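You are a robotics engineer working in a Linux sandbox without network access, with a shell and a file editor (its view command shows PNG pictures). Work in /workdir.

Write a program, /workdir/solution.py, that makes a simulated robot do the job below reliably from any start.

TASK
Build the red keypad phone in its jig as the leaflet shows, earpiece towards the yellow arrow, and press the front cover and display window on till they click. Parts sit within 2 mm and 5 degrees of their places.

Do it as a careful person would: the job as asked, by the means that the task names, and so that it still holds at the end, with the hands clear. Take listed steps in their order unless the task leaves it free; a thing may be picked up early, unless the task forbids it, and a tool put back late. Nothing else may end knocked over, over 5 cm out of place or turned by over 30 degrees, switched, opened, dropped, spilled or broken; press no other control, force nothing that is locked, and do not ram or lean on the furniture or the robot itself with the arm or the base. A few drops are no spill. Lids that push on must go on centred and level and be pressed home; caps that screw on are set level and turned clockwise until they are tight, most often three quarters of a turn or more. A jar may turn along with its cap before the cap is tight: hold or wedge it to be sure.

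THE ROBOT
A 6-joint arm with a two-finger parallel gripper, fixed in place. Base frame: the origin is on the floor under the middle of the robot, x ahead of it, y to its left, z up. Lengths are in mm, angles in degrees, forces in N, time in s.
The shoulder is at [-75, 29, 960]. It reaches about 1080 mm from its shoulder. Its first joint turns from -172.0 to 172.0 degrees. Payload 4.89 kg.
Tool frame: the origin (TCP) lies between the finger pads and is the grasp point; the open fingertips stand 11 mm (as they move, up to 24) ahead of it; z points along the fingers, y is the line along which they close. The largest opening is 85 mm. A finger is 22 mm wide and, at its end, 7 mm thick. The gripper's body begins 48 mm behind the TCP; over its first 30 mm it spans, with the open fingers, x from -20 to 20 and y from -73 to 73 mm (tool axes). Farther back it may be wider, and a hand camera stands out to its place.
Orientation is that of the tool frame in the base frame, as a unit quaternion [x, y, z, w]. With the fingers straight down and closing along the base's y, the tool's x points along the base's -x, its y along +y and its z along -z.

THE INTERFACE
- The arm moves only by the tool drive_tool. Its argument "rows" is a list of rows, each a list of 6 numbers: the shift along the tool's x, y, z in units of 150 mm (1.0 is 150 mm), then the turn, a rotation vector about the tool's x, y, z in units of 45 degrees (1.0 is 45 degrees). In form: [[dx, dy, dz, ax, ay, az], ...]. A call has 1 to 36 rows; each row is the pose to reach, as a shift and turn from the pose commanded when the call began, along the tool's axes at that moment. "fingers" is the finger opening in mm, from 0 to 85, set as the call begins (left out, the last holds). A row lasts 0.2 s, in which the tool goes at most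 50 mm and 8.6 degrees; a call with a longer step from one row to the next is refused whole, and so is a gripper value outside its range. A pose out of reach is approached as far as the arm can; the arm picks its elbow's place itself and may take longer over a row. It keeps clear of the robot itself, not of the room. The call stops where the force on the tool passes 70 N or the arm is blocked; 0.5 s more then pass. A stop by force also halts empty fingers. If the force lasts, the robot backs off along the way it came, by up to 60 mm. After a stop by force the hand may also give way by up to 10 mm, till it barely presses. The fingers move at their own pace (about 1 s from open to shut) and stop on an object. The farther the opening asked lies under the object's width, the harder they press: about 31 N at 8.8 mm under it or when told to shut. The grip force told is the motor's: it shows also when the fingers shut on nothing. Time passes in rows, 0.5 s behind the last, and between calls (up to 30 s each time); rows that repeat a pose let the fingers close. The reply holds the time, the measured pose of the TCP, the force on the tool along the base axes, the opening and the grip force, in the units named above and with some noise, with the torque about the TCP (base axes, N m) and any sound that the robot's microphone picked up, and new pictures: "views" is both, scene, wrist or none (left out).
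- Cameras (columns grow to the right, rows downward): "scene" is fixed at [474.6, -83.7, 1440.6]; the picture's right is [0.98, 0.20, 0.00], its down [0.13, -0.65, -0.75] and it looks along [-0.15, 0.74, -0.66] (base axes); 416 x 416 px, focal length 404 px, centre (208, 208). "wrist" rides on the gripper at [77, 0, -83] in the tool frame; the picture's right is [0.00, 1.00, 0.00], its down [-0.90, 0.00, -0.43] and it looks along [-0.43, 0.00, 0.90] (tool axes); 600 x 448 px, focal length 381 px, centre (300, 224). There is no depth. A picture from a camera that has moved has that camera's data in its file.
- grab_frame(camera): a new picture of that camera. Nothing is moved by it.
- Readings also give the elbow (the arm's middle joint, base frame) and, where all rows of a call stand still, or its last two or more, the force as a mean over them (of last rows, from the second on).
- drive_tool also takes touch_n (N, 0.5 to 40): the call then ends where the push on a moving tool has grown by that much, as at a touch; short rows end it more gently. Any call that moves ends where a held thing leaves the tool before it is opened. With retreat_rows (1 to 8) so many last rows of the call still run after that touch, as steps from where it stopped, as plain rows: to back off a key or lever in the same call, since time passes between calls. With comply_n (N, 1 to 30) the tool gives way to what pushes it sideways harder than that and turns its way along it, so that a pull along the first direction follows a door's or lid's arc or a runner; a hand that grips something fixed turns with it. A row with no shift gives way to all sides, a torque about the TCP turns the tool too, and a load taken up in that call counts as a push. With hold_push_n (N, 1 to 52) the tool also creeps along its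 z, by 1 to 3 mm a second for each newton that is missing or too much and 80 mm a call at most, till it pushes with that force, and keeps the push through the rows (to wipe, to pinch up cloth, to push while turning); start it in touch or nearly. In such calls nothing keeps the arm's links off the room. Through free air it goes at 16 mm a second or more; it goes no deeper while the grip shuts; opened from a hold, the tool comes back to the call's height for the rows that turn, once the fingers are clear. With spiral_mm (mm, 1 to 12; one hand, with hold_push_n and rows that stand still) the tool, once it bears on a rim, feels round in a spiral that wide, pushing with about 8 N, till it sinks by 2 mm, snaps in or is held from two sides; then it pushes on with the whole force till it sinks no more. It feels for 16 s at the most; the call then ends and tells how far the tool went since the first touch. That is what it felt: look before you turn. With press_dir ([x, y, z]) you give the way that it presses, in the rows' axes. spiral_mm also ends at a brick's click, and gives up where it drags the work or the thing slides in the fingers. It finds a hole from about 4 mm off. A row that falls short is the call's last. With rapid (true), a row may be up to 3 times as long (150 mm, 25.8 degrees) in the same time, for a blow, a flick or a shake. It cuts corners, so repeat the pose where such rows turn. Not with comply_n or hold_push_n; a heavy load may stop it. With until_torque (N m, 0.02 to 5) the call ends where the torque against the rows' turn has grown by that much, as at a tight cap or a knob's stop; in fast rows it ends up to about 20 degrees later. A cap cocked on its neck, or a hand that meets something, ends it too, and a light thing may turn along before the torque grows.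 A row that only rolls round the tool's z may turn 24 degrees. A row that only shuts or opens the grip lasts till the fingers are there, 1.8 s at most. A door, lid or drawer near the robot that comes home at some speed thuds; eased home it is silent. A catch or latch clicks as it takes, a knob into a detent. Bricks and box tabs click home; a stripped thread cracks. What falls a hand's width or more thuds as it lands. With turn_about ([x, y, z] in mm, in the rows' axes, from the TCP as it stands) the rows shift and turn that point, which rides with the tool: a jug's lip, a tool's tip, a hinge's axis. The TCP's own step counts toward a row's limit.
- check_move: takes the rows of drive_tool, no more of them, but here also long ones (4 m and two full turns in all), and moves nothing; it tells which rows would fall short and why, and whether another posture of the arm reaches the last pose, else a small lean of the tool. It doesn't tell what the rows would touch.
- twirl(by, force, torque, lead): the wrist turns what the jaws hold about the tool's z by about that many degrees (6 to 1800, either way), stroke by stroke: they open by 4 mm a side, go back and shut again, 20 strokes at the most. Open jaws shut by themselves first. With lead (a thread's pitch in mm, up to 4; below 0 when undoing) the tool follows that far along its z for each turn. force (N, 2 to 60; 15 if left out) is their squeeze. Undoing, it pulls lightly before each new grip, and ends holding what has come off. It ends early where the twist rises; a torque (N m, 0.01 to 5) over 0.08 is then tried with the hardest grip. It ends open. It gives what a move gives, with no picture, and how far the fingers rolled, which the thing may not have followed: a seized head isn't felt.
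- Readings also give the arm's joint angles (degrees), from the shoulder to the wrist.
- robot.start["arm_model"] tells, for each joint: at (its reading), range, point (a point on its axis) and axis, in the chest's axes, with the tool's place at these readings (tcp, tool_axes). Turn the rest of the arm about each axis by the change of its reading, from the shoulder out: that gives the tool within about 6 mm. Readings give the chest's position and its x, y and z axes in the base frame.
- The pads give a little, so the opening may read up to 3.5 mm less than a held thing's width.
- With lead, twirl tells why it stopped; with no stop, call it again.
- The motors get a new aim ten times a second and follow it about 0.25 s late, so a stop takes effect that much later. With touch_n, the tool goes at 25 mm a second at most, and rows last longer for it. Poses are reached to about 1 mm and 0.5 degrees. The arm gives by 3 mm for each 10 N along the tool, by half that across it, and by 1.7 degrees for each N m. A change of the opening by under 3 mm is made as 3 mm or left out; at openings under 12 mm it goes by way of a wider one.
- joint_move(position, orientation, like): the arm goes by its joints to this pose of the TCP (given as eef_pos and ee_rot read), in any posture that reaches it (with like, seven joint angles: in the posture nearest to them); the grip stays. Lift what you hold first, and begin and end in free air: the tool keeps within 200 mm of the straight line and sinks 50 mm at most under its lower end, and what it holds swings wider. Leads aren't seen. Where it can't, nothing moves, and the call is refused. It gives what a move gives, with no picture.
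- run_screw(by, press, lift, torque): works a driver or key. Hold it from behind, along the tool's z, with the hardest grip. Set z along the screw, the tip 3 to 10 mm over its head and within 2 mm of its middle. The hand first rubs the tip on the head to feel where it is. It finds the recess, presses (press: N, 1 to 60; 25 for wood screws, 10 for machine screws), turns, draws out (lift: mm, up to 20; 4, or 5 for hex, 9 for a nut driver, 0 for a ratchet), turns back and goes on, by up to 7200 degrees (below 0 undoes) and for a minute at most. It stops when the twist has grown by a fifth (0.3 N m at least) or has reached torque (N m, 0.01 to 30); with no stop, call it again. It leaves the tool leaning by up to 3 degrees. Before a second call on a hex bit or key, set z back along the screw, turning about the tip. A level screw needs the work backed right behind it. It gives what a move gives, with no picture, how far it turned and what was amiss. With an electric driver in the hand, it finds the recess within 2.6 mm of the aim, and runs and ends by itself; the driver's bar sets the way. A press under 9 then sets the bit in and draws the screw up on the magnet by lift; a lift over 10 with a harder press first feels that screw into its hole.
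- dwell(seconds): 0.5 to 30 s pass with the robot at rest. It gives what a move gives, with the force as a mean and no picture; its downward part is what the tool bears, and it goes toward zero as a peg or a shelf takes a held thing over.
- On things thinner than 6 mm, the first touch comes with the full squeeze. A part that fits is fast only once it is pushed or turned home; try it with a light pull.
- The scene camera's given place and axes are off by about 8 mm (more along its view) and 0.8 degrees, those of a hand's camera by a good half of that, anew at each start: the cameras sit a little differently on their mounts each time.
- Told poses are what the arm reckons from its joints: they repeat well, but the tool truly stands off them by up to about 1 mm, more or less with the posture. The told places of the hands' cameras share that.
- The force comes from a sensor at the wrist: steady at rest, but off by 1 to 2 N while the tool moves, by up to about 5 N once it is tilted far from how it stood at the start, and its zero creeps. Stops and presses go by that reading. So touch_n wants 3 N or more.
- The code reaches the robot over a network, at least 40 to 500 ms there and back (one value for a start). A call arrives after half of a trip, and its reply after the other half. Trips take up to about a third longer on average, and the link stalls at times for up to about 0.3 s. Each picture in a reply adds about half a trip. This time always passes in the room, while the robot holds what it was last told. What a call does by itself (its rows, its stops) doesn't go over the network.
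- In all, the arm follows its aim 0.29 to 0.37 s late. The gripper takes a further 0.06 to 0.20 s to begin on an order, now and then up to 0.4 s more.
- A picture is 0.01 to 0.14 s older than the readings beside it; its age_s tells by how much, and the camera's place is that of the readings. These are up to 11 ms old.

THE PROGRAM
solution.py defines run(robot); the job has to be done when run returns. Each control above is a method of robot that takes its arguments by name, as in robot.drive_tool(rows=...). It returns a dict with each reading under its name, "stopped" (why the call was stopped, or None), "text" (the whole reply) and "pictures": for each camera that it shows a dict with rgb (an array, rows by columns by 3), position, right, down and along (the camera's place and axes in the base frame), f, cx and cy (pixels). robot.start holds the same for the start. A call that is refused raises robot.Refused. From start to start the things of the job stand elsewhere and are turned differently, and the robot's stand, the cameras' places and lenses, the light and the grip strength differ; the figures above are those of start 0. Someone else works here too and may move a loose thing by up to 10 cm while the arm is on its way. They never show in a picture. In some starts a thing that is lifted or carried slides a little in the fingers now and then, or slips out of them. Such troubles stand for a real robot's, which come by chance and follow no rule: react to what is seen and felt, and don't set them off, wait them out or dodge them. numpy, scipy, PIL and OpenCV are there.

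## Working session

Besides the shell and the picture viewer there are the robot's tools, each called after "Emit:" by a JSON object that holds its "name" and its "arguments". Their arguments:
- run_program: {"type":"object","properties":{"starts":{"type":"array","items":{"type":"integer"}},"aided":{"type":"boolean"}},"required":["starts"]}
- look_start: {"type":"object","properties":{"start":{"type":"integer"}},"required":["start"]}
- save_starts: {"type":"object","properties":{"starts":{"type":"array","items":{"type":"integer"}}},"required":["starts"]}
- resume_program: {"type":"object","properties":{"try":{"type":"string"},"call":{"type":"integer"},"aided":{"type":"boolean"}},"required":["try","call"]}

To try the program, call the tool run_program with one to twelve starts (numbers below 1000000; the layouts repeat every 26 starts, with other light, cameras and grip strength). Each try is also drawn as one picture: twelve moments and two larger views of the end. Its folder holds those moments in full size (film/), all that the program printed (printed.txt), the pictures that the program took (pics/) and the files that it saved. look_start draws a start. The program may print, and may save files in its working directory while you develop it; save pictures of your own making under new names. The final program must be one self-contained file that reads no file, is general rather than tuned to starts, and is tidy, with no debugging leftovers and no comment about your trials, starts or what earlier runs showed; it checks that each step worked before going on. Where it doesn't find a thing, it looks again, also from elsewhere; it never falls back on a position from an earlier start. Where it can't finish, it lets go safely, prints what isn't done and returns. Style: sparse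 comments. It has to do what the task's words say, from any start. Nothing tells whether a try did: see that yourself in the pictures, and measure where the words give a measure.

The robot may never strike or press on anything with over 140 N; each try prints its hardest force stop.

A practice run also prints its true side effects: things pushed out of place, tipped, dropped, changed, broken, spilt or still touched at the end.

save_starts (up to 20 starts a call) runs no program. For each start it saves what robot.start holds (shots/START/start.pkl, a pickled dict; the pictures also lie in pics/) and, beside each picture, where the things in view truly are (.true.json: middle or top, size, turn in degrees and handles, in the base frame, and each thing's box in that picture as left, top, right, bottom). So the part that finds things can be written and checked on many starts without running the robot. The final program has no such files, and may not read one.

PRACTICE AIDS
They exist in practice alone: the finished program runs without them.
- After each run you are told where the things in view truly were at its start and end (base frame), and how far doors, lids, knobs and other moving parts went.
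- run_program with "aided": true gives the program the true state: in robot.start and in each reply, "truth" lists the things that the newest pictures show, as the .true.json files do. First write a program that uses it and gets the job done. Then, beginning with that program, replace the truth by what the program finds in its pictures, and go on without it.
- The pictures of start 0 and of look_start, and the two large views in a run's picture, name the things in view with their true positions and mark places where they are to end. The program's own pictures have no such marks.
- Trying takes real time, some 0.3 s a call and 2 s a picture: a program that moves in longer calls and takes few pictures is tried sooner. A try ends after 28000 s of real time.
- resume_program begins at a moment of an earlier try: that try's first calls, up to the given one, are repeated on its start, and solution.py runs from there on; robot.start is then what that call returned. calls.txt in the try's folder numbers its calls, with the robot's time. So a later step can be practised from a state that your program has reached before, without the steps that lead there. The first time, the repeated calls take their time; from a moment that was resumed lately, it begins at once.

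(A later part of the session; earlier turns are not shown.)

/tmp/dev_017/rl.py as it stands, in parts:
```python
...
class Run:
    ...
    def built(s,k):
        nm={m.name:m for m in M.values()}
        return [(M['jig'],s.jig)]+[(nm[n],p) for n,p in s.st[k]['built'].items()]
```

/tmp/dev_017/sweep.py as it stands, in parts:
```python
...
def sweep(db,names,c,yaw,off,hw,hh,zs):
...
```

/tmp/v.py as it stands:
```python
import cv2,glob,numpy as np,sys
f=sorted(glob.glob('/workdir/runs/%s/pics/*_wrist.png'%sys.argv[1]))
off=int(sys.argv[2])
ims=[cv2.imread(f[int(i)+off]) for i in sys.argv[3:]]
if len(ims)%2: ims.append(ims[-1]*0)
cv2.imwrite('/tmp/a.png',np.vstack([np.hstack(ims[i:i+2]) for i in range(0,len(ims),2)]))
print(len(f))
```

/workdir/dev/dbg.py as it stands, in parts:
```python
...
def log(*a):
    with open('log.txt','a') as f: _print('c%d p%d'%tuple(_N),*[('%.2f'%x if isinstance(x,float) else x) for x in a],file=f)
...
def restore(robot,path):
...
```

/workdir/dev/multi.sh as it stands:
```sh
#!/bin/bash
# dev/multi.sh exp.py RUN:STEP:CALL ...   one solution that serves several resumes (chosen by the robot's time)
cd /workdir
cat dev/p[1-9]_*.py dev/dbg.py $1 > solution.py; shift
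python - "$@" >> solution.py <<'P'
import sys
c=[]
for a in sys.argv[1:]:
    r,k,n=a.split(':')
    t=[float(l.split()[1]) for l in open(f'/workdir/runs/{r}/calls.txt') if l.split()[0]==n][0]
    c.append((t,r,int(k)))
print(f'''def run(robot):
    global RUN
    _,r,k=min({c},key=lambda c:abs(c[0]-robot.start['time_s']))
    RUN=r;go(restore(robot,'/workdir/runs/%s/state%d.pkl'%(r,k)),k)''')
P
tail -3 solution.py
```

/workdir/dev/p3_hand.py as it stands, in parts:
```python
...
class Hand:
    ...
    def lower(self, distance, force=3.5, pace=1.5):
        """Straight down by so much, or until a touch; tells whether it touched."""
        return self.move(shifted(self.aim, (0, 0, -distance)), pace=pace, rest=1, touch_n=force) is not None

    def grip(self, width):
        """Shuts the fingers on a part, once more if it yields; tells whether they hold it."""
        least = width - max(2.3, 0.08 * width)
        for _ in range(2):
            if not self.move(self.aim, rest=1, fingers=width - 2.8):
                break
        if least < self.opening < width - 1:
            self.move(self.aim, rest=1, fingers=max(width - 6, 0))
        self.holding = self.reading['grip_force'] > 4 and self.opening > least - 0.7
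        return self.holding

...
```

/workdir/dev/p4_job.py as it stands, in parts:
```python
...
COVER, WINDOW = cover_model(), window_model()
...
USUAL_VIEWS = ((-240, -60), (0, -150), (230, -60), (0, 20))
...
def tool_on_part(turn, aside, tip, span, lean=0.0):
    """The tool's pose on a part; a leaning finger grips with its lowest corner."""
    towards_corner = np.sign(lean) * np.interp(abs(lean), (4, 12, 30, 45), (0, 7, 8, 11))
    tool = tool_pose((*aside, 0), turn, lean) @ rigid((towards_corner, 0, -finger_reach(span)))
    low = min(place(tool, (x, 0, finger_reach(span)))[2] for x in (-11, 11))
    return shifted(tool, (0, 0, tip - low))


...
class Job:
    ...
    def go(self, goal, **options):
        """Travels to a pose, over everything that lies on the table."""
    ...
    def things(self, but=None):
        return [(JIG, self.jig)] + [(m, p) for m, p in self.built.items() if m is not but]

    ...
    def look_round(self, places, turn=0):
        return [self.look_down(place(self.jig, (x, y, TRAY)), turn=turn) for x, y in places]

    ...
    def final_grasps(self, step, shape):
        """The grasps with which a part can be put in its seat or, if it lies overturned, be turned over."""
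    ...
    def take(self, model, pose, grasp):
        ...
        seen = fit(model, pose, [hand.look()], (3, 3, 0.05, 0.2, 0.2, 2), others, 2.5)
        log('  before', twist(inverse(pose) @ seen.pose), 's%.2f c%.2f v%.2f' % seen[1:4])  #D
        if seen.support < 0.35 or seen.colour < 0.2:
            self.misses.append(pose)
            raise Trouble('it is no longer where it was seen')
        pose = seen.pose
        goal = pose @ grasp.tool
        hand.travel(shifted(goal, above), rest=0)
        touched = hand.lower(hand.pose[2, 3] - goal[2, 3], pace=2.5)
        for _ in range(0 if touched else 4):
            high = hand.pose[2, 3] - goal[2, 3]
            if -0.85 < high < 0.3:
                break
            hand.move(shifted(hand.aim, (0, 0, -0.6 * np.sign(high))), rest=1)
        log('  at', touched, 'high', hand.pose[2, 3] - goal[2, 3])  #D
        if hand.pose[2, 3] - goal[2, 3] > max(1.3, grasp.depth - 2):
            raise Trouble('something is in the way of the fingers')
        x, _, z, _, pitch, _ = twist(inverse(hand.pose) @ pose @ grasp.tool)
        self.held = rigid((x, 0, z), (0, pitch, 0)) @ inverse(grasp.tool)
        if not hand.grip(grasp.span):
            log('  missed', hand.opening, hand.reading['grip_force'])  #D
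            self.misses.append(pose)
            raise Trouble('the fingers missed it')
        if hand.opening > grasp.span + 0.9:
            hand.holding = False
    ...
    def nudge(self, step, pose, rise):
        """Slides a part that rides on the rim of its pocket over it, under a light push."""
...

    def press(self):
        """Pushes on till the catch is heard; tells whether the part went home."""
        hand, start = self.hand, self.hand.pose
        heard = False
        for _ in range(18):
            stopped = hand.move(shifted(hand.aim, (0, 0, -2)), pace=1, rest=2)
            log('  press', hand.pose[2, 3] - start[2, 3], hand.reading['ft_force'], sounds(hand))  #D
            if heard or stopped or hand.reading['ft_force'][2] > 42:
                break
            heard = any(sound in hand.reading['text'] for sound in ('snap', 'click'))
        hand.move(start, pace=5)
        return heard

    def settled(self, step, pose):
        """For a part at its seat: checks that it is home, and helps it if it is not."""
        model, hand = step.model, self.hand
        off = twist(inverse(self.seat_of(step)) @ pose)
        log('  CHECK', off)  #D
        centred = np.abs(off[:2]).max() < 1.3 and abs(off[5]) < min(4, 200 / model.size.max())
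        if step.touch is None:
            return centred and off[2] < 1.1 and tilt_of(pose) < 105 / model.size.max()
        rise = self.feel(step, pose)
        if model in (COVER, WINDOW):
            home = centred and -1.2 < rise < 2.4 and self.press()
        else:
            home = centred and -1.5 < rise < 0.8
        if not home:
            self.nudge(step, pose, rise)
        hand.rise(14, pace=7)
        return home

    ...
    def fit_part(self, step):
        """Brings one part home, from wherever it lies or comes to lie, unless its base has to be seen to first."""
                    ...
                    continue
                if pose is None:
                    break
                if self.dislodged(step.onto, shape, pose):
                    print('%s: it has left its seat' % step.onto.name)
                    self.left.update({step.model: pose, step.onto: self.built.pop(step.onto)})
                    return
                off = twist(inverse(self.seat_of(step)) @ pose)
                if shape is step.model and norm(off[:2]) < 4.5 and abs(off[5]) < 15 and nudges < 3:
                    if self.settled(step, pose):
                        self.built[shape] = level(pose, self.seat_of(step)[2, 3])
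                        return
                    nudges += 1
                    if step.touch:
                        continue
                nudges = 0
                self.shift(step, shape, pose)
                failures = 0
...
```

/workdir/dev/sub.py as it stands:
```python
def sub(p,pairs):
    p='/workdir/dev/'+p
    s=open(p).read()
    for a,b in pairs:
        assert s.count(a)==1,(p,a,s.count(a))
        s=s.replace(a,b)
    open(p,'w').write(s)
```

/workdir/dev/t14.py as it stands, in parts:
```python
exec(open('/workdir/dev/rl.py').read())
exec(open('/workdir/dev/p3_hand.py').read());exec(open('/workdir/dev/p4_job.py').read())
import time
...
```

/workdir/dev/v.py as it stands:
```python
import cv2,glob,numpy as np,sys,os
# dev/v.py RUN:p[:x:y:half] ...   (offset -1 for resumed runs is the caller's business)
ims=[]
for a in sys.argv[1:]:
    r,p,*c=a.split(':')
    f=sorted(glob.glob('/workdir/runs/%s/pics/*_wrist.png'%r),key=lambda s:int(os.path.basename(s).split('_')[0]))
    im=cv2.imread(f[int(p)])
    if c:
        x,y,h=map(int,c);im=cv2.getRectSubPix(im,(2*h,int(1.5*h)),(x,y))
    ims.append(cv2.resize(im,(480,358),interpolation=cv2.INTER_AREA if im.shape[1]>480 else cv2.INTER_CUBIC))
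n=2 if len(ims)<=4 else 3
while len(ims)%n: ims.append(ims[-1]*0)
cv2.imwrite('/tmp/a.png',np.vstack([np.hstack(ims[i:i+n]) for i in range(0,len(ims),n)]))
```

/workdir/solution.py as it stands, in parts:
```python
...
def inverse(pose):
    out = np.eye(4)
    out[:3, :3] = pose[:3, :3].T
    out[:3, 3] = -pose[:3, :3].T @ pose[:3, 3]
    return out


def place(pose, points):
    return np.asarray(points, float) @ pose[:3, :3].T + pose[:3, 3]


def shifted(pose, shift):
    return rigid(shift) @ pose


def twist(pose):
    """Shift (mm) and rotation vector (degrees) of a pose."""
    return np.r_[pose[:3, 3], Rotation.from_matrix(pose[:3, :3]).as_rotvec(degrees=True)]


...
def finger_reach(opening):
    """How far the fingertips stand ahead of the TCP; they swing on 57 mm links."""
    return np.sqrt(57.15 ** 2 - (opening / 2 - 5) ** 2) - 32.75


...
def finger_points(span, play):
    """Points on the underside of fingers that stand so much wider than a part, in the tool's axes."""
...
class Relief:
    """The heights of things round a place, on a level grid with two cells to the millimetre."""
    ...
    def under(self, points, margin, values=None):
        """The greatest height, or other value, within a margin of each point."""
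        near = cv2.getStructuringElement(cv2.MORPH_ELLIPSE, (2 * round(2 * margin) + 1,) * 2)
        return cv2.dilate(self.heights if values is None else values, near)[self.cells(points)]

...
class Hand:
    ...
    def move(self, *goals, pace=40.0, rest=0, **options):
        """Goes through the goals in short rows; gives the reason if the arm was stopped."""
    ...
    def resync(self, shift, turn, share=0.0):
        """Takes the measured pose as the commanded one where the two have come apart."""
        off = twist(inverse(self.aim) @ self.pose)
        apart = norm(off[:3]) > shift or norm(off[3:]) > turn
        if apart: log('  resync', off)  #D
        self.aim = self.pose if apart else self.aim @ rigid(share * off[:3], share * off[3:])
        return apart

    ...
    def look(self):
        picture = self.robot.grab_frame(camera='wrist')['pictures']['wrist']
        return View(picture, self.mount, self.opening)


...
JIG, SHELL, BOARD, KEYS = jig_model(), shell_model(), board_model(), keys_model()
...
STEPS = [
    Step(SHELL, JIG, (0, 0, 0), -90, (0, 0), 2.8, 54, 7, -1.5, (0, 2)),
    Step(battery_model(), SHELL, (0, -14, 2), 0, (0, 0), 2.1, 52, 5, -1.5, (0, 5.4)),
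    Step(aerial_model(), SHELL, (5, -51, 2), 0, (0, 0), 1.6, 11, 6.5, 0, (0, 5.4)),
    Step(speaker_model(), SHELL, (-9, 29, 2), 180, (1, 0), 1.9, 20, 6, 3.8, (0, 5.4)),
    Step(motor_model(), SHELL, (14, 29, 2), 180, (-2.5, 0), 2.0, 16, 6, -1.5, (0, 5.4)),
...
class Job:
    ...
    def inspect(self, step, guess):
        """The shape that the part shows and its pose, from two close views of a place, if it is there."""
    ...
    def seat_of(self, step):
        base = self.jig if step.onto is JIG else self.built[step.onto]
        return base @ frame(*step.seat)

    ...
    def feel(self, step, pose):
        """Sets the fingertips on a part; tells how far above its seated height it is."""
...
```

View /tmp/a.png

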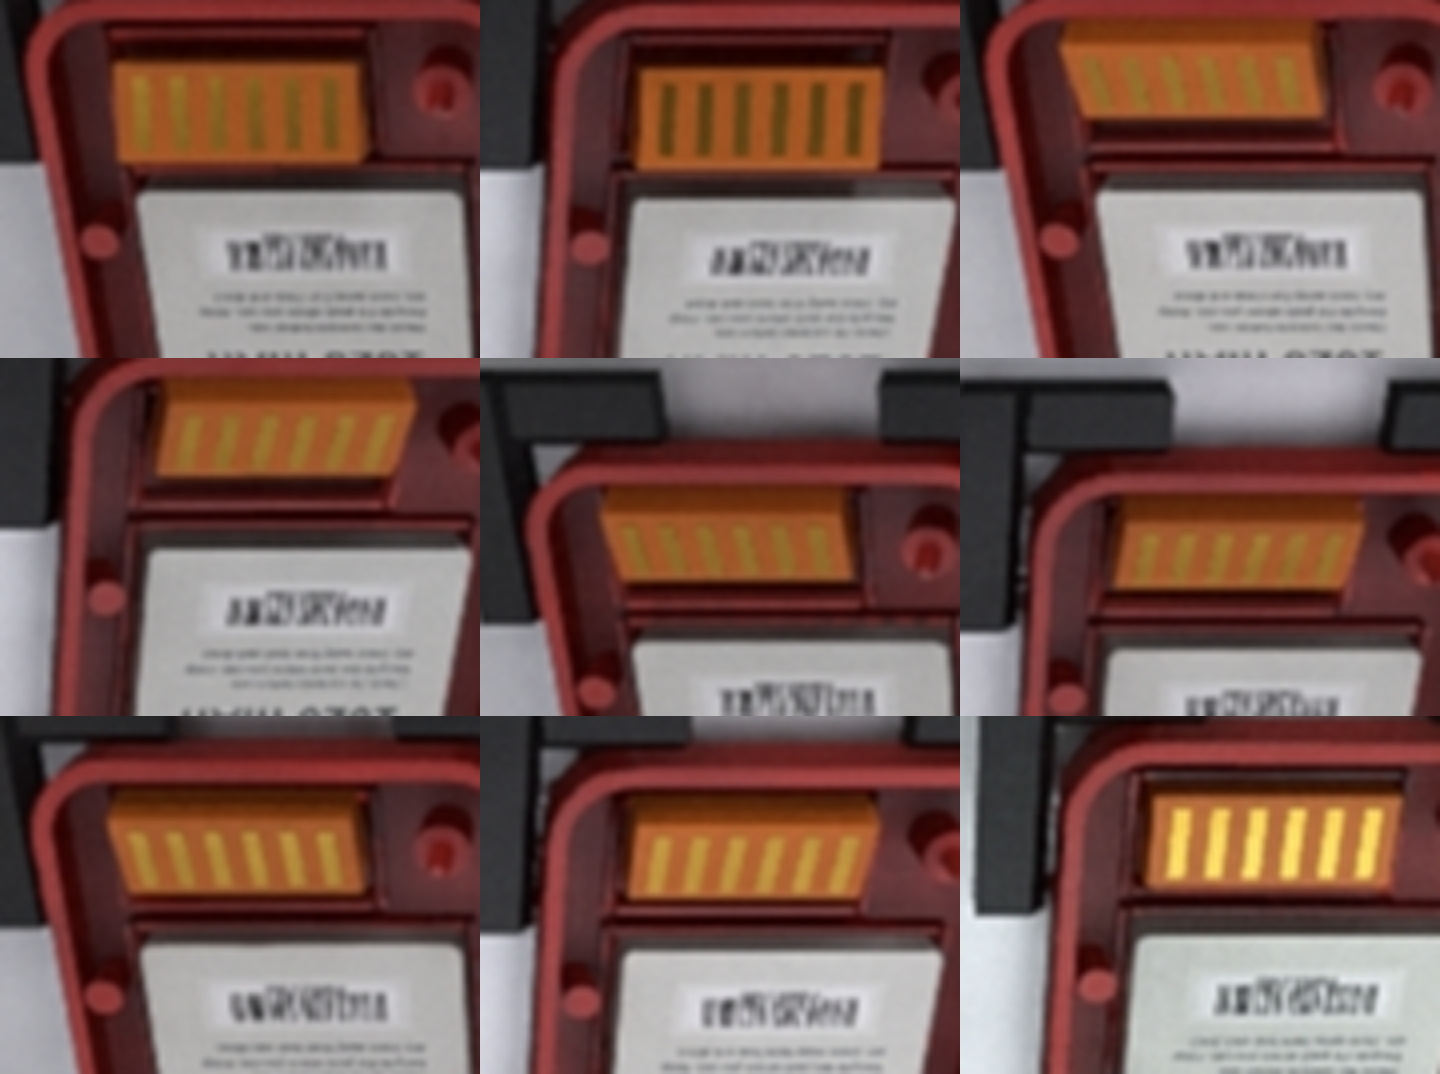

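```bash
cd /workdir; sed -n 36,46p runs/054_start66/calls.txt; head -3 runs/054_start66/calls.txt; tail -1 runs/054_start66/calls.txt; cat > dev/x9.py <<'E'
def run(robot):
    job=restore(robot,'/workdir/runs/053_start66/state2.pkl'); hand=job.hand; hand.aim=hand.pose
    step=STEPS[2]; job.last=job.seat_of(step)
    job.built[SHELL]=job.jig.copy()
    for _ in range(2): shape,pose=job.inspect(step,job.last)
    seat=job.seat_of(step)
    log('CHECK',twist(inverse(seat)@pose))
    rise=job.feel(step,pose)
    J=seat[:3,:3]
    def say(t): log(t,place(inverse(seat),hand.pose[:3,3])-(0,0,finger_reach(0)),J.T@np.array(hand.reading['ft_force']),hand.reading['stopped'], hand.reading['text'][:0])
    experiment(job,hand,step,seat,pose,rise,say)
    hand.resync(0,0);hand.rise(14,pace=7)
    shape,pose=job.inspect(step,job.last); log('CHECK',twist(inverse(job.seat_of(step))@pose))
E
cat > dev/x9a.py <<'E'
def experiment(job,hand,step,seat,pose,rise,say):
    say('touch')
    hand.move(shifted(hand.aim,(0,0,-1.6)),pace=1,rest=2);say('pressed')
    for k in range(9):
        hand.move(shifted(hand.aim,-1.0*seat[:3,1]),pace=1,rest=2);say('step');hand.look()
E
cat dev/p[1-9]_*.py dev/dbg.py dev/x9.py dev/x9a.py > solution.py
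```

```text
36 79.2 s grab_frame
37 81.8 s drive_tool
38 81.9 s grab_frame
39 84.5 s drive_tool
40 84.6 s grab_frame
41 87.0 s drive_tool
42 87.0 s grab_frame
43 89.2 s drive_tool
44 89.2 s grab_frame
45 91.6 s drive_tool
46 91.7 s grab_frame
1 12.5 s drive_tool
2 12.6 s grab_frame
3 19.2 s drive_tool
524 1168.8 s drive_tool
```

Emit:
{"name": "resume_program", "arguments": {"try": "054_start66", "call": 258}}

```text
start 66: the program ran to its end; ended at 509 s after 34 calls; force stops 0; side effects: none; picture: runs/055_start66/film.png
truly, at the start (base frame, mm): red back shell middle [111.0, 741.0, 746.0], turned -137.0 degrees; small white battery middle [301.0, 954.0, 755.0], turned -43.0 degrees; round loudspeaker middle [661.0, 510.0, 755.0], turned -27.0 degrees; orange aerial block middle [250.0, 899.0, 755.0], turned -43.0 degrees; blue shaker motor middle [638.0, 466.0, 755.0], turned -27.0 degrees; long green circuit board middle [327.0, 874.0, 754.0], turned -43.0 degrees; small display middle [582.0, 506.0, 754.0], turned -27.0 degrees; rubber key mat middle [620.0, 580.0, 756.0], turned -27.0 degrees; red front cover middle [530.0, 578.0, 749.0], turned -27.0 degrees; display window middle [693.0, 561.0, 754.0], turned -27.0 degrees; right phone parts board middle [596.0, 549.0, 746.0], turned -27.0 degrees
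truly, at the end (base frame, mm): red back shell middle [466.0, 735.0, 758.0], turned -45.0 degrees; small white battery middle [457.0, 726.0, 757.0], turned -45.0 degrees; orange aerial block middle [434.0, 697.0, 758.0], turned -45.0 degrees; long green circuit board middle [407.0, 785.0, 748.0], turned -46.0 degrees; small display middle [582.0, 506.0, 754.0], turned -27.0 degrees; rubber key mat middle [620.0, 580.0, 756.0], turned -27.0 degrees; red front cover middle [530.0, 578.0, 749.0], turned -27.0 degrees; right phone parts board middle [596.0, 549.0, 746.0], turned -27.0 degrees; left phone parts board middle [332.0, 870.0, 746.0], turned -43.0 degrees; keypad phone leaflet middle [638.0, 875.0, 873.0], turned -48.0 degrees; blue pump cap middle [212.0, 987.0, 753.0], turned -45.0 degrees; green swab tube middle [151.0, 960.0, 777.0], turned -45.0 degrees
```

```bash
cd /workdir; cut -c1-200 runs/055_start66/log.txt
```

```text
c0 p0   resync [ 42.92  -5.22 -54.23  -0.    -0.23  90.27]
c4 p2     base [-0.09 -0.23 -0.1  -0.01 -0.   -0.07] s0.58 c0.62 v0.92
c4 p2   inspect [ 436.95  698.45  756.25 | 22.00 -0.57  -45.63] q0.53 [  4.9  -47.82   3.65] None [0.53]
c8 p4     base [ 0.01  0.03 -0.05 -0.   -0.   -0.  ] s0.58 c0.62 v0.92
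c8 p4   inspect [ 436.94  698.45  756.29 | 22.20 -0.22  -45.58] q0.53 [  4.89 -47.82   3.69] None [0.53]
c8 p4 CHECK [ 0.03  3.39  1.83 22.11 -0.38 -0.11]
c10 p4   FEEL 2.87
c10 p4 touch [-0.6   3.51  8.26] [ 0.5  -1.34  2.  ] stopped in row 13: the force on the tool changed by as much as was asked; the commanded pose now lies on the row's line, as far along as the tool g
c11 p4 pressed [-0.74  3.65  7.86] [-0.28 -1.27  2.8 ] None 
c12 p4 step [-0.59  2.8   7.86] [ 0.07 -0.21  2.  ] None 
c14 p5 step [-0.16  1.39  7.56] [-0.22 -0.49  3.3 ] None 
c16 p6 step [-0.15  0.82  7.47] [-0.29 -0.42  3.4 ] None 
c18 p7 step [-0.   -0.31  7.17] [-0.57  0.42  2.6 ] None 
c20 p8 step [ 0.15 -1.72  7.07] [-0.21 -0.35  1.1 ] None 
c22 p9 step [ 0.01 -2.57  6.67] [ 0.07 -0.21  1.2 ] None 
c24 p10 step [-0.47 -4.06  6.17] [ 0.   -0.28 -0.8 ] None 
c26 p11 step [-0.25 -4.98  6.47] [-0.06 -0.5  -1.3 ] None 
c28 p12 step [-0.39 -5.83  6.38] [ 0.08 -0.92 -1.1 ] None 
c29 p13   resync [-0.25  0.17  0.28  0.07  0.16 -0.22]
c34 p15     base [-0.18  0.04 -0.06 -0.   -0.    0.02] s0.61 c0.56 v0.92
c34 p15   inspect [ 435.63  697.41  755.63 | 12.29 -0.31  -45.46] q0.51 [  4.71 -49.49   3.04] None [0.51]
c34 p15 CHECK [ 0.01  1.68  1.23 12.2  -0.44 -0.03]
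```

```bash
cd /workdir; cat > /tmp/e.py <<'E'
exec(open('dev/sub.py').read())
sub('p3_hand.py',[
("""    def grip(self, width):""","""    def lower_to(self, z, pace):
        \"\"\"Down to a height, as nearly as the arm's steps allow, or until a touch; tells how far above it that is.\"\"\"
        touched = self.lower(self.pose[2, 3] - z, pace=pace)
        for _ in range(0 if touched else 4):
            if -0.85 < self.pose[2, 3] - z < 0.3:
                break
            self.move(shifted(self.aim, (0, 0, 0.6 * np.sign(z - self.pose[2, 3]))), rest=1)
        log('  at', touched, 'high', self.pose[2, 3] - z)  #D
        return self.pose[2, 3] - z

    def grip(self, width):"""),
])
sub('p4_job.py',[
("""        touched = hand.lower(hand.pose[2, 3] - goal[2, 3], pace=2.5)
        for _ in range(0 if touched else 4):
            high = hand.pose[2, 3] - goal[2, 3]
            if -0.85 < high < 0.3:
                break
            hand.move(shifted(hand.aim, (0, 0, -0.6 * np.sign(high))), rest=1)
        log('  at', touched, 'high', hand.pose[2, 3] - goal[2, 3])  #D
        if hand.pose[2, 3] - goal[2, 3] > max(1.3, grasp.depth - 2):
""","""        if hand.lower_to(goal[2, 3], 2.5) > max(1.3, grasp.depth - 2):
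"""),
("""    def press(self):""","""    def sweep(self, step, pose):
        \"\"\"Pushes a part that rides on a rim in from its side, just above its seated top; tells whether it could.\"\"\"
        model, seat, hand = step.model, self.seat_of(step), self.hand
        off = place(inverse(seat), pose[:3, 3]) * (1, 1, 0)
        way = np.sign(off) * (np.abs(off) == np.abs(off).max())
        tool = tool_on_part(step.turn, (0, 0), model.size[2] + 1.2, 0, self.final_grasps(step, model)[0].lean)
        beside = np.abs(way) @ (model.size / 2 + np.abs(tool[:3, :2]) @ (11, 7))
        start, end = (seat @ shifted(tool, way * (beside + gap)) for gap in (off @ way + 2.5, -2.5))
        points = place(np.linspace(start, end, 2)[0], finger_points(0, 0))
        if (Relief(self.things(), start[:3, 3], 30, hand.table).under(points, 1) > points[:, 2]).any():
            return False
        self.go(shifted(start, (0, 0, 10)), fingers=0, rest=3)
        if hand.lower_to(start[2, 3], 1.5) < 1:
            hand.move(shifted(hand.aim, (end - start)[:3, 3]), pace=0.7, rest=1, touch_n=8)
        log('  swept', way, hand.pose[:3, 3] - end[:3, 3], hand.reading['ft_force'])  #D
        hand.rise(14, pace=7)
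        return True

    def press(self):"""),
])
E
python3 /tmp/e.py; sed -i 's/place(np.linspace(start, end, 2)\[0\], finger_points/place(start, finger_points/' dev/p4_job.py
cat > dev/x9.py <<'E'
def run(robot):
    job=restore(robot,'/workdir/runs/053_start66/state2.pkl'); hand=job.hand; hand.aim=hand.pose
    step=STEPS[2]; job.last=job.seat_of(step)
    job.built[SHELL]=job.jig.copy()
    for _ in range(4):
        shape,pose=job.inspect(step,job.last)
        off=twist(inverse(job.seat_of(step))@pose)
        log('CHECK',off)
        if off[2]<0.7: break
        log(job.sweep(step,pose))
E
cat dev/p[1-9]_*.py dev/dbg.py dev/x9.py > solution.py
```

```text
(no output)
```

Emit:
{"name": "resume_program", "arguments": {"try": "054_start66", "call": 258}}

```text
start 66: the program ran to its end; ended at 542 s after 32 calls; force stops 0; side effects: none; picture: runs/056_start66/film.png
truly, at the start (base frame, mm): red back shell middle [111.0, 741.0, 746.0], turned -137.0 degrees; small white battery middle [301.0, 954.0, 755.0], turned -43.0 degrees; round loudspeaker middle [661.0, 510.0, 755.0], turned -27.0 degrees; orange aerial block middle [250.0, 899.0, 755.0], turned -43.0 degrees; blue shaker motor middle [638.0, 466.0, 755.0], turned -27.0 degrees; long green circuit board middle [327.0, 874.0, 754.0], turned -43.0 degrees; small display middle [582.0, 506.0, 754.0], turned -27.0 degrees; rubber key mat middle [620.0, 580.0, 756.0], turned -27.0 degrees; red front cover middle [530.0, 578.0, 749.0], turned -27.0 degrees; display window middle [693.0, 561.0, 754.0], turned -27.0 degrees; right phone parts board middle [596.0, 549.0, 746.0], turned -27.0 degrees
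truly, at the end (base frame, mm): red back shell middle [466.0, 735.0, 758.0], turned -45.0 degrees; small white battery middle [457.0, 726.0, 757.0], turned -45.0 degrees; orange aerial block middle [433.0, 695.0, 758.0], turned -45.0 degrees; long green circuit board middle [407.0, 785.0, 748.0], turned -46.0 degrees; small display middle [582.0, 506.0, 754.0], turned -27.0 degrees; red front cover middle [530.0, 578.0, 749.0], turned -27.0 degrees; left phone parts board middle [332.0, 870.0, 746.0], turned -43.0 degrees; right phone parts board middle [596.0, 549.0, 746.0], turned -27.0 degrees; keypad phone leaflet middle [638.0, 875.0, 873.0], turned -48.0 degrees; blue pump cap middle [212.0, 987.0, 753.0], turned -45.0 degrees; green swab tube middle [151.0, 960.0, 777.0], turned -45.0 degrees; white spray pump middle [173.0, 1027.0, 758.0], turned -45.0 degrees; short dust brush middle [107.0, 996.0, 782.0], turned -45.0 degrees
```

```bash
cd /workdir; cut -c1-200 runs/056_start66/log.txt
```

```text
c0 p0   resync [ 42.99  -5.29 -54.33   0.05  -0.11  90.27]
c4 p2     base [-0.09 -0.27 -0.08 -0.   -0.   -0.07] s0.58 c0.63 v0.92
c4 p2   inspect [ 436.82  698.35  756.18 | 20.66 -0.22  -45.45] q0.53 [  4.88 -47.98   3.58] None [0.53]
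c4 p2 CHECK [ 0.03  3.3   1.66 20.55 -0.36  0.01]
c6 p2   at False high 0.27
c7 p2   swept [0. 1. 0.] [-0.38  0.41  0.79] [-0.3, -0.1, 0.9]
c8 p2 True
c12 p4     base [ 0.01  0.08 -0.07 -0.01 -0.   -0.03] s0.60 c0.65 v0.92
c12 p4   inspect [ 435.93  697.46  755.93 | -15.91  0.16  134.06] q0.51 [  4.89 -49.24   3.34] None [0.51]
c12 p4 CHECK [ 0.05  1.97  1.48 15.82 -0.36 -0.46]
c14 p4   at False high 0.24
c15 p4   swept [0. 1. 0.] [-0.53  0.24  0.15] [-0.4, -0.9, -1.2]
c16 p4 True
c20 p6     base [-0.01 -0.08 -0.03 -0.   -0.    0.01] s0.61 c0.57 v0.92
c20 p6   inspect [ 431.78  693.08  756.39 | -18.71  0.33  -45.16] q0.45 [  5.09 -55.27   3.81] None [0.45]
c20 p6 CHECK [  0.26  -3.99   1.97 -18.8    0.16   0.29]
c22 p6   at False high -0.58
c23 p6   swept [ 0. -1.  0.] [-0.33  0.53  1.11] [-0.9, -0.2, 0.8]
c24 p6 True
c28 p8     base [-0.03  0.11 -0.04 -0.01 -0.   -0.03] s0.61 c0.61 v0.92
c28 p8   inspect [ 432.95  694.50  756.07 | 15.56 -0.05  134.40] q0.45 [  4.9  -53.44   3.49] None [0.45]
c28 p8 CHECK [  0.12  -2.27   1.69 -15.64  -0.06  -0.16]
c30 p8   at False high 0.26
c31 p8   swept [ 0. -1.  0.] [0.22 0.41 1.15] [-1.2, -0.7, 1.9]
c32 p8 True
```

```bash
cd /workdir; cat > dev/x9.py <<'E'
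def run(robot):
    job=restore(robot,'/workdir/runs/053_start66/state2.pkl'); hand=job.hand; hand.aim=hand.pose
    step=STEPS[2]; job.last=job.seat_of(step)
    job.built[SHELL]=job.jig.copy()
    shape,pose=job.inspect(step,job.last)
    seat=job.seat_of(step);J=seat[:3,:3]
    log('CHECK',twist(inverse(seat)@pose))
    def say(t): log(t,place(inverse(seat),hand.pose[:3,3])-(0,0,finger_reach(0)),J.T@np.array(hand.reading['ft_force']),hand.opening)
    start=seat@shifted(tool_on_part(0,(0,0),6.0,0,0),(0,12.5+5.5,0))
    job.go(shifted(start,(0,0,10)),fingers=0,rest=3);hand.lower_to(start[2,3],1.5)
    for k in range(12):
        say('step');hand.look()
        hand.move(shifted(hand.aim,-0.9*seat[:3,1]),pace=1,rest=2)
    hand.rise(14)
    shape,pose=job.inspect(step,job.last);log('CHECK',twist(inverse(job.seat_of(step))@pose))
E
cat dev/p[1-9]_*.py dev/dbg.py dev/x9.py > solution.py
```

```text
(no output)
```

Emit:
{"name": "resume_program", "arguments": {"try": "054_start66", "call": 258}}

```text
start 66: the program ran to its end; ended at 503 s after 35 calls; force stops 0; side effects: none; picture: runs/057_start66/film.png
truly, at the start (base frame, mm): red back shell middle [111.0, 741.0, 746.0], turned -137.0 degrees; small white battery middle [301.0, 954.0, 755.0], turned -43.0 degrees; round loudspeaker middle [661.0, 510.0, 755.0], turned -27.0 degrees; orange aerial block middle [250.0, 899.0, 755.0], turned -43.0 degrees; blue shaker motor middle [638.0, 466.0, 755.0], turned -27.0 degrees; long green circuit board middle [327.0, 874.0, 754.0], turned -43.0 degrees; small display middle [582.0, 506.0, 754.0], turned -27.0 degrees; rubber key mat middle [620.0, 580.0, 756.0], turned -27.0 degrees; red front cover middle [530.0, 578.0, 749.0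], turned -27.0 degrees; display window middle [693.0, 561.0, 754.0], turned -27.0 degrees; right phone parts board middle [596.0, 549.0, 746.0], turned -27.0 degrees
truly, at the end (base frame, mm): red back shell middle [466.0, 735.0, 758.0], turned -45.0 degrees; small white battery middle [457.0, 726.0, 757.0], turned -45.0 degrees; orange aerial block middle [433.0, 695.0, 757.0], turned -45.0 degrees; long green circuit board middle [407.0, 785.0, 748.0], turned -46.0 degrees; small display middle [582.0, 506.0, 754.0], turned -27.0 degrees; rubber key mat middle [620.0, 580.0, 756.0], turned -27.0 degrees; red front cover middle [530.0, 578.0, 749.0], turned -27.0 degrees; right phone parts board middle [596.0, 549.0, 746.0], turned -27.0 degrees; left phone parts board middle [332.0, 870.0, 746.0], turned -43.0 degrees; keypad phone leaflet middle [638.0, 875.0, 873.0], turned -48.0 degrees; blue pump cap middle [212.0, 987.0, 753.0], turned -45.0 degrees; green swab tube middle [151.0, 960.0, 777.0], turned -45.0 degrees
```

```bash
cd /workdir; cut -c1-200 runs/057_start66/log.txt; python3 dev/v.py $(for i in 2 3 4 5 6 7 8 9 10 11 12 13; do echo 057_start66:$i:290:290:60; done)
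```

```text
c0 p0   resync [ 42.99  -5.29 -54.33   0.05  -0.11  90.27]
c4 p2     base [-0.09 -0.22 -0.1  -0.01 -0.   -0.07] s0.59 c0.63 v0.92
c4 p2   inspect [ 437.04  698.53  756.26 | 23.17 -0.47  -45.58] q0.52 [  4.9  -47.7    3.67] None [0.52]
c4 p2 CHECK [ 0.05  3.52  1.76 23.07 -0.63 -0.06]
c6 p2   at False high 0.29
c6 p2 step [-0.19 17.74  6.29] [ 0.22 -0.35 -0.9 ] 0.00
c8 p3 step [-0.04 16.75  6.09] [ 0.15 -0.57 -0.9 ] 0.00
c10 p4 step [ 0.04 15.54  6.2 ] [ 0.22 -0.35 -0.9 ] 0.00
c12 p5 step [ 0.04 15.54  6.2 ] [ 0.29 -0.57 -0.8 ] 0.00
c14 p6 step [ 0.25 14.77  6.4 ] [ 0.15 -0.43 -1.  ] 0.00
c16 p7 step [-0.59 13.49  6.2 ] [ 0.64 -0.07 -0.7 ] 0.00
c18 p8 step [-0.65 12.57  6.2 ] [ 0.29  0.   -1.1 ] 0.00
c20 p9 step [-0.79 11.58  6.3 ] [ 0.08 -0.35 -0.8 ] 0.00
c22 p10 step [-0.5  10.59  6.9 ] [-0.07 -0.92  0.8 ] 0.00
c24 p11 step [-0.28  9.53  7.1 ] [-0.15  0.14  2.  ] 0.00
c26 p12 step [-0.56  8.83  7.71] [-0.08  0.5   1.7 ] 0.00
c28 p13 step [-0.19  7.91  6.21] [ 0.22 -0.5  -1.  ] 0.00
c35 p16     base [ 0.   -0.02 -0.03 -0.   -0.   -0.01] s0.62 c0.62 v0.92
c35 p16   inspect [ 434.21  695.75  754.56 | -0.13 -0.12  -45.51] q0.43 [  4.9  -51.67   1.97] None [0.43]
c35 p16 CHECK [ 0.05 -0.43  0.08 -0.22 -0.25 -0.11]
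```

View /tmp/a.png

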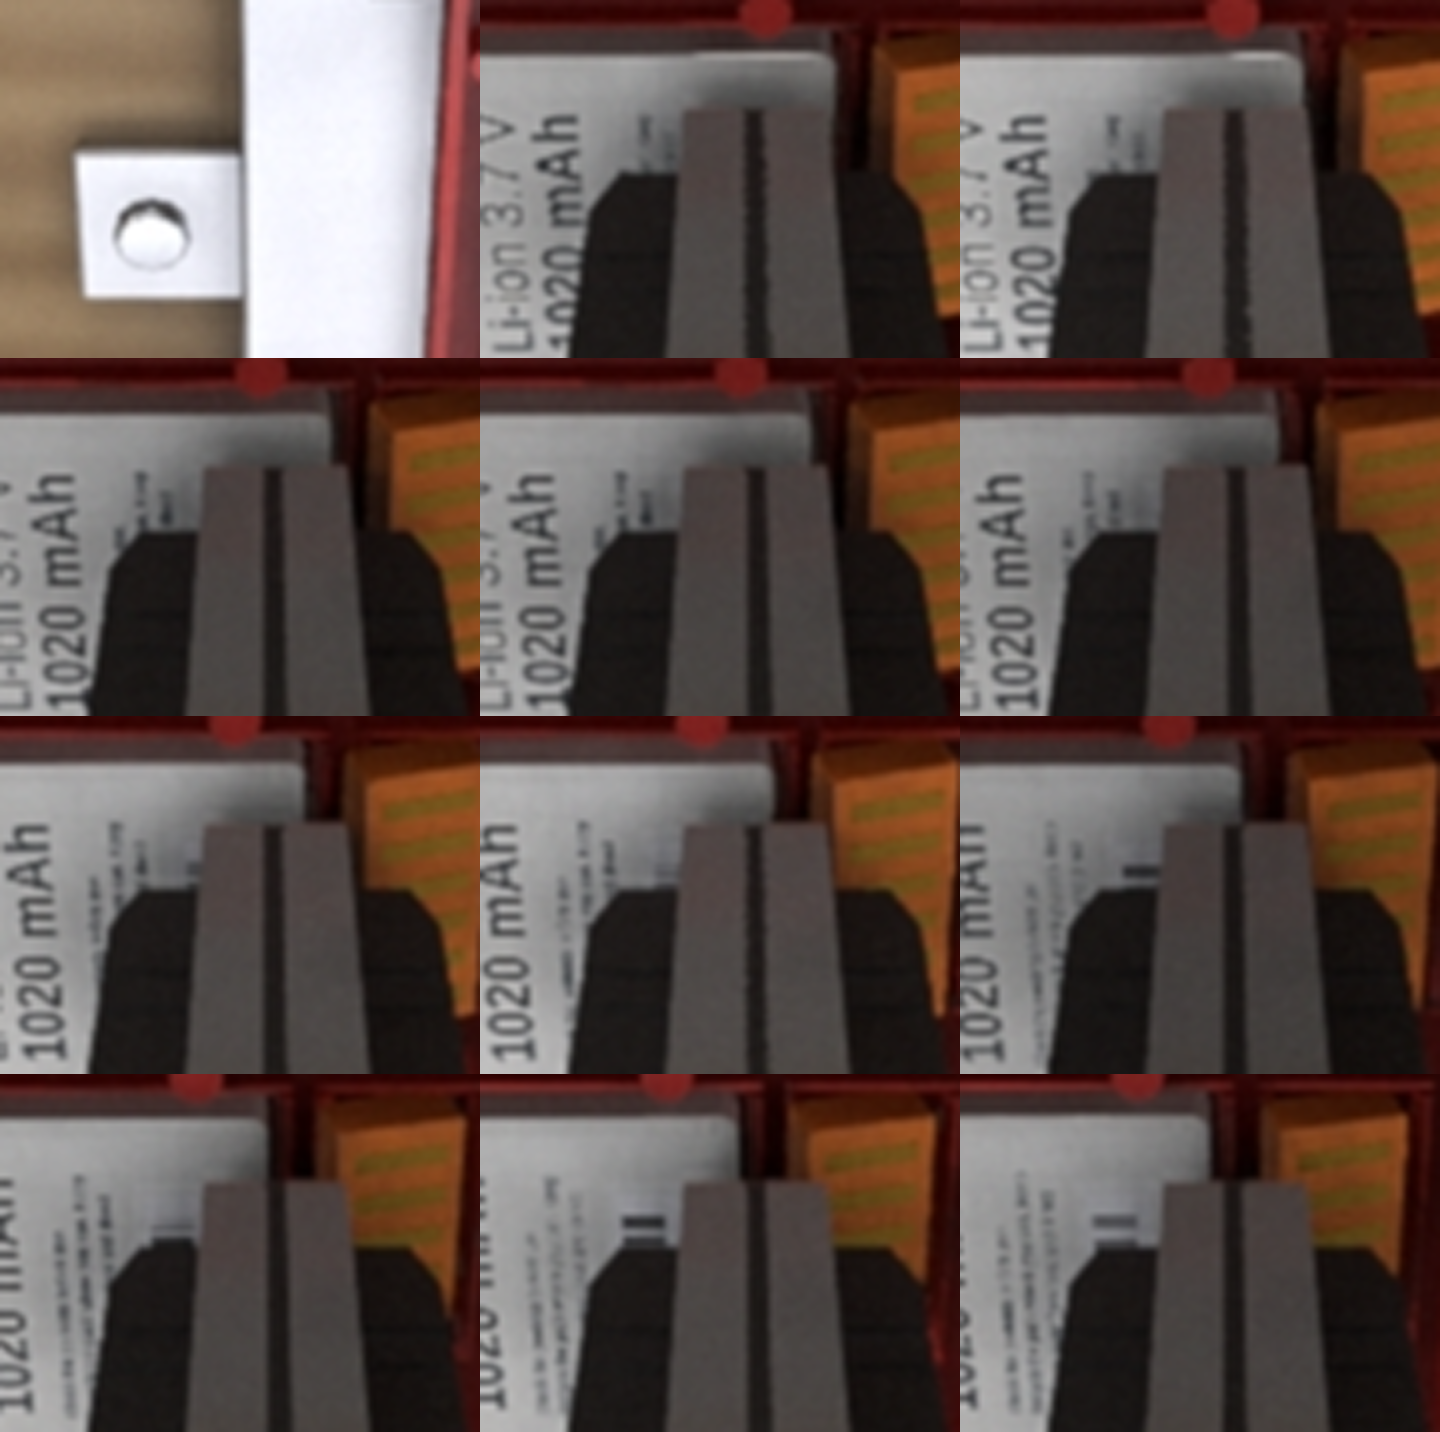

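```bash
cd /workdir; cat > /tmp/e.py <<'E'
exec(open('dev/sub.py').read())
sub('p4_job.py',[
("model.size[2] + 1.2, 0,","model.size[2] + 0.8, 0,"),
("(off @ way + 2.5, -2.5))","(off @ way + 2, -6))"),
("""        points = place(start, finger_points(0, 0))
        if (Relief(self.things(), start[:3, 3], 30, hand.table)""","""        points = np.vstack([place(pose, finger_points(0, 0)) for pose in (start, end)])
        if (Relief(self.things(), start[:3, 3], 40, hand.table)"""),
("""        self.go(shifted(start, (0, 0, 10)), fingers=0, rest=3)
""","""        hand.rise(14, pace=7)
        self.go(shifted(start, (0, 0, 10)), fingers=0, rest=3)
"""),
("pace=0.7, rest=1, touch_n=8)","pace=0.5, rest=1, touch_n=8)"),
("""  #D
        hand.rise(14, pace=7)
        return True

    def press""","""  #D
        return True

    def press"""),
("def settled(self, step, pose):","def settled(self, step, pose, tries):"),
("""        if not home:
            self.nudge(step, pose, rise)
""","""        if not home and not (tries % 2 and rise > 1 and self.sweep(step, pose)):
            self.nudge(step, pose, rise)
"""),
("self.settled(step, pose):","self.settled(step, pose, nudges):"),
("and nudges < 3:","and nudges < 4:"),
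])
E
python3 /tmp/e.py
cat > dev/x9.py <<'E'
def run(robot):
    job=restore(robot,'/workdir/runs/053_start66/state2.pkl'); hand=job.hand; hand.aim=hand.pose
    step=STEPS[2]
    job.built[SHELL]=job.jig.copy(); job.left[step.model]=job.seat_of(step)
    job.survey=job.look_round(USUAL_VIEWS[:2])
    job.fit_part(step)
E
cat dev/p[1-9]_*.py dev/dbg.py dev/x9.py > solution.py
```

```text
(no output)
```

Emit:
{"name": "resume_program", "arguments": {"try": "054_start66", "call": 258}}

```text
start 66: the program ran to its end; ended at 542 s after 33 calls; force stops 0; side effects: none; picture: runs/058_start66/film.png
truly, at the start (base frame, mm): red back shell middle [111.0, 741.0, 746.0], turned -137.0 degrees; small white battery middle [301.0, 954.0, 755.0], turned -43.0 degrees; round loudspeaker middle [661.0, 510.0, 755.0], turned -27.0 degrees; orange aerial block middle [250.0, 899.0, 755.0], turned -43.0 degrees; blue shaker motor middle [638.0, 466.0, 755.0], turned -27.0 degrees; long green circuit board middle [327.0, 874.0, 754.0], turned -43.0 degrees; small display middle [582.0, 506.0, 754.0], turned -27.0 degrees; rubber key mat middle [620.0, 580.0, 756.0], turned -27.0 degrees; red front cover middle [530.0, 578.0, 749.0], turned -27.0 degrees; display window middle [693.0, 561.0, 754.0], turned -27.0 degrees; right phone parts board middle [596.0, 549.0, 746.0], turned -27.0 degrees
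truly, at the end (base frame, mm): red back shell middle [467.0, 736.0, 758.0], turned -45.0 degrees; small white battery middle [457.0, 726.0, 757.0], turned -45.0 degrees; orange aerial block middle [435.0, 696.0, 757.0], turned -46.0 degrees; long green circuit board middle [407.0, 785.0, 748.0], turned -46.0 degrees; small display middle [582.0, 506.0, 754.0], turned -27.0 degrees; red front cover middle [530.0, 578.0, 749.0], turned -27.0 degrees; left phone parts board middle [332.0, 870.0, 746.0], turned -43.0 degrees; right phone parts board middle [596.0, 549.0, 746.0], turned -27.0 degrees; keypad phone leaflet middle [638.0, 875.0, 873.0], turned -48.0 degrees; blue pump cap middle [212.0, 987.0, 753.0], turned -45.0 degrees; green swab tube middle [151.0, 960.0, 777.0], turned -45.0 degrees; white spray pump middle [173.0, 1027.0, 758.0], turned -45.0 degrees; short dust brush middle [107.0, 996.0, 782.0], turned -45.0 degrees
```

Emit:
{"name": "resume_program", "arguments": {"try": "054_start66", "call": 258}}

```text
start 66: the program ran to its end; ended at 540 s after 32 calls; force stops 0; side effects: none; picture: runs/059_start66/film.png
truly, at the start (base frame, mm): red back shell middle [111.0, 741.0, 746.0], turned -137.0 degrees; small white battery middle [301.0, 954.0, 755.0], turned -43.0 degrees; round loudspeaker middle [661.0, 510.0, 755.0], turned -27.0 degrees; orange aerial block middle [250.0, 899.0, 755.0], turned -43.0 degrees; blue shaker motor middle [638.0, 466.0, 755.0], turned -27.0 degrees; long green circuit board middle [327.0, 874.0, 754.0], turned -43.0 degrees; small display middle [582.0, 506.0, 754.0], turned -27.0 degrees; rubber key mat middle [620.0, 580.0, 756.0], turned -27.0 degrees; red front cover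 middle [530.0, 578.0, 749.0], turned -27.0 degrees; display window middle [693.0, 561.0, 754.0], turned -27.0 degrees; right phone parts board middle [596.0, 549.0, 746.0], turned -27.0 degrees
truly, at the end (base frame, mm): red back shell middle [467.0, 735.0, 758.0], turned -45.0 degrees; small white battery middle [458.0, 726.0, 757.0], turned -45.0 degrees; orange aerial block middle [435.0, 696.0, 757.0], turned -44.0 degrees; long green circuit board middle [407.0, 785.0, 748.0], turned -46.0 degrees; small display middle [582.0, 506.0, 754.0], turned -27.0 degrees; red front cover middle [530.0, 578.0, 749.0], turned -27.0 degrees; left phone parts board middle [332.0, 870.0, 746.0], turned -43.0 degrees; right phone parts board middle [596.0, 549.0, 746.0], turned -27.0 degrees; keypad phone leaflet middle [638.0, 875.0, 873.0], turned -48.0 degrees; blue pump cap middle [212.0, 987.0, 753.0], turned -45.0 degrees; green swab tube middle [151.0, 960.0, 777.0], turned -45.0 degrees; white spray pump middle [173.0, 1027.0, 758.0], turned -45.0 degrees; short dust brush middle [107.0, 996.0, 782.0], turned -45.0 degrees
```

```bash
cd /workdir; cut -c1-200 runs/058_start66/log.txt runs/059_start66/log.txt | grep -v "base\|inspect"
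```

```text
c0 p0   resync [ 42.99  -5.29 -54.33   0.05  -0.11  90.27]
c4 p2 == aerial block
c8 p4   CHECK [ 0.05  3.3   1.7  20.92 -0.61 -0.07]
c10 p4   FEEL 2.51
c12 p4   nudged 0.79 [-0.4, -1.1, 0.7]
c17 p6   CHECK [-0.02  3.71  1.71 21.16 -0.62  0.13]
c19 p6   FEEL 2.54
c23 p6   at False high -0.29
c25 p6   swept [-0.  1.  0.] [-0.49  0.08 -0.07] [-0.4, 0.2, -1.4]
c30 p8   CHECK [ 0.    0.56  0.08  2.24 -0.05 -0.54]
c32 p8   FEEL -0.24
c0 p0   resync [ 42.99  -5.29 -54.33   0.05  -0.11  90.27]
c4 p2 == aerial block
c8 p4   CHECK [ 0.06  3.6   1.81 23.4  -0.67  0.06]
c10 p4   FEEL 2.31
c12 p4   nudged 0.71 [-2.2, -2.4, 2.2]
c17 p6   CHECK [-0.33  3.42  1.73 21.4  -0.46 -0.04]
c19 p6   FEEL 2.65
c22 p6   at False high -0.48
c24 p6   swept [-0.  1.  0.] [ 0.28  0.36 -0.16] [-0.6, -0.1, -0.9]
c29 p8   CHECK [-0.13 -0.25  0.06 -0.57 -0.28  1.01]
c31 p8   FEEL -0.12
```

```bash
cd /workdir; cat > /tmp/e.py <<'E'
exec(open('dev/sub.py').read())
sub('p4_job.py',[
("""        if model in (COVER, WINDOW):
            home = centred and -1.2 < rise < 2.4 and self.press()
        else:
            home = centred and -1.5 < rise < 0.8
        if not home and not (tries % 2 and rise > 1 and self.sweep(step, pose)):
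""","""        clicks = model in (COVER, WINDOW)
        home = centred and (-1.2 < rise < 2.4 and self.press() if clicks else -1.5 < rise < 0.8)
        if not (home or tries % 2 and rise > 1 and not clicks and self.sweep(step, pose)):
"""),
])
E
python3 /tmp/e.py; dev/multi.sh dev/x6.py 053_start66:2:183
```

```text
    global RUN
    _,r,k=min([(358.5, '053_start66', 2)],key=lambda c:abs(c[0]-robot.start['time_s']))
    RUN=r;go(restore(robot,'/workdir/runs/%s/state%d.pkl'%(r,k)),k)
```

Emit:
{"name": "resume_program", "arguments": {"try": "053_start66", "call": 183}}

```text
start 66: the program ran to its end; ended at 557 s after 89 calls; force stops 0; side effects: none; picture: runs/060_start66/film.png
truly, at the start (base frame, mm): red back shell middle [111.0, 741.0, 746.0], turned -137.0 degrees; small white battery middle [301.0, 954.0, 755.0], turned -43.0 degrees; round loudspeaker middle [661.0, 510.0, 755.0], turned -27.0 degrees; orange aerial block middle [250.0, 899.0, 755.0], turned -43.0 degrees; blue shaker motor middle [638.0, 466.0, 755.0], turned -27.0 degrees; long green circuit board middle [327.0, 874.0, 754.0], turned -43.0 degrees; small display middle [582.0, 506.0, 754.0], turned -27.0 degrees; rubber key mat middle [620.0, 580.0, 756.0], turned -27.0 degrees; red front cover middle [530.0, 578.0, 749.0], turned -27.0 degrees; display window middle [693.0, 561.0, 754.0], turned -27.0 degrees; right phone parts board middle [596.0, 549.0, 746.0], turned -27.0 degrees
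truly, at the end (base frame, mm): red back shell middle [466.0, 735.0, 758.0], turned -45.0 degrees; small white battery middle [456.0, 726.0, 757.0], turned -45.0 degrees; orange aerial block middle [434.0, 696.0, 757.0], turned -44.0 degrees; long green circuit board middle [340.0, 864.0, 753.0], turned -47.0 degrees; small display middle [582.0, 506.0, 754.0], turned -27.0 degrees; red front cover middle [530.0, 578.0, 749.0], turned -27.0 degrees; left phone parts board middle [332.0, 870.0, 746.0], turned -43.0 degrees; right phone parts board middle [596.0, 549.0, 746.0], turned -27.0 degrees; keypad phone leaflet middle [638.0, 875.0, 873.0], turned -48.0 degrees; blue pump cap middle [212.0, 987.0, 753.0], turned -45.0 degrees; green swab tube middle [151.0, 960.0, 777.0], turned -45.0 degrees; white spray pump middle [173.0, 1027.0, 758.0], turned -45.0 degrees; short dust brush middle [107.0, 996.0, 782.0], turned -45.0 degrees
aerial block: the fingers missed it
done
```

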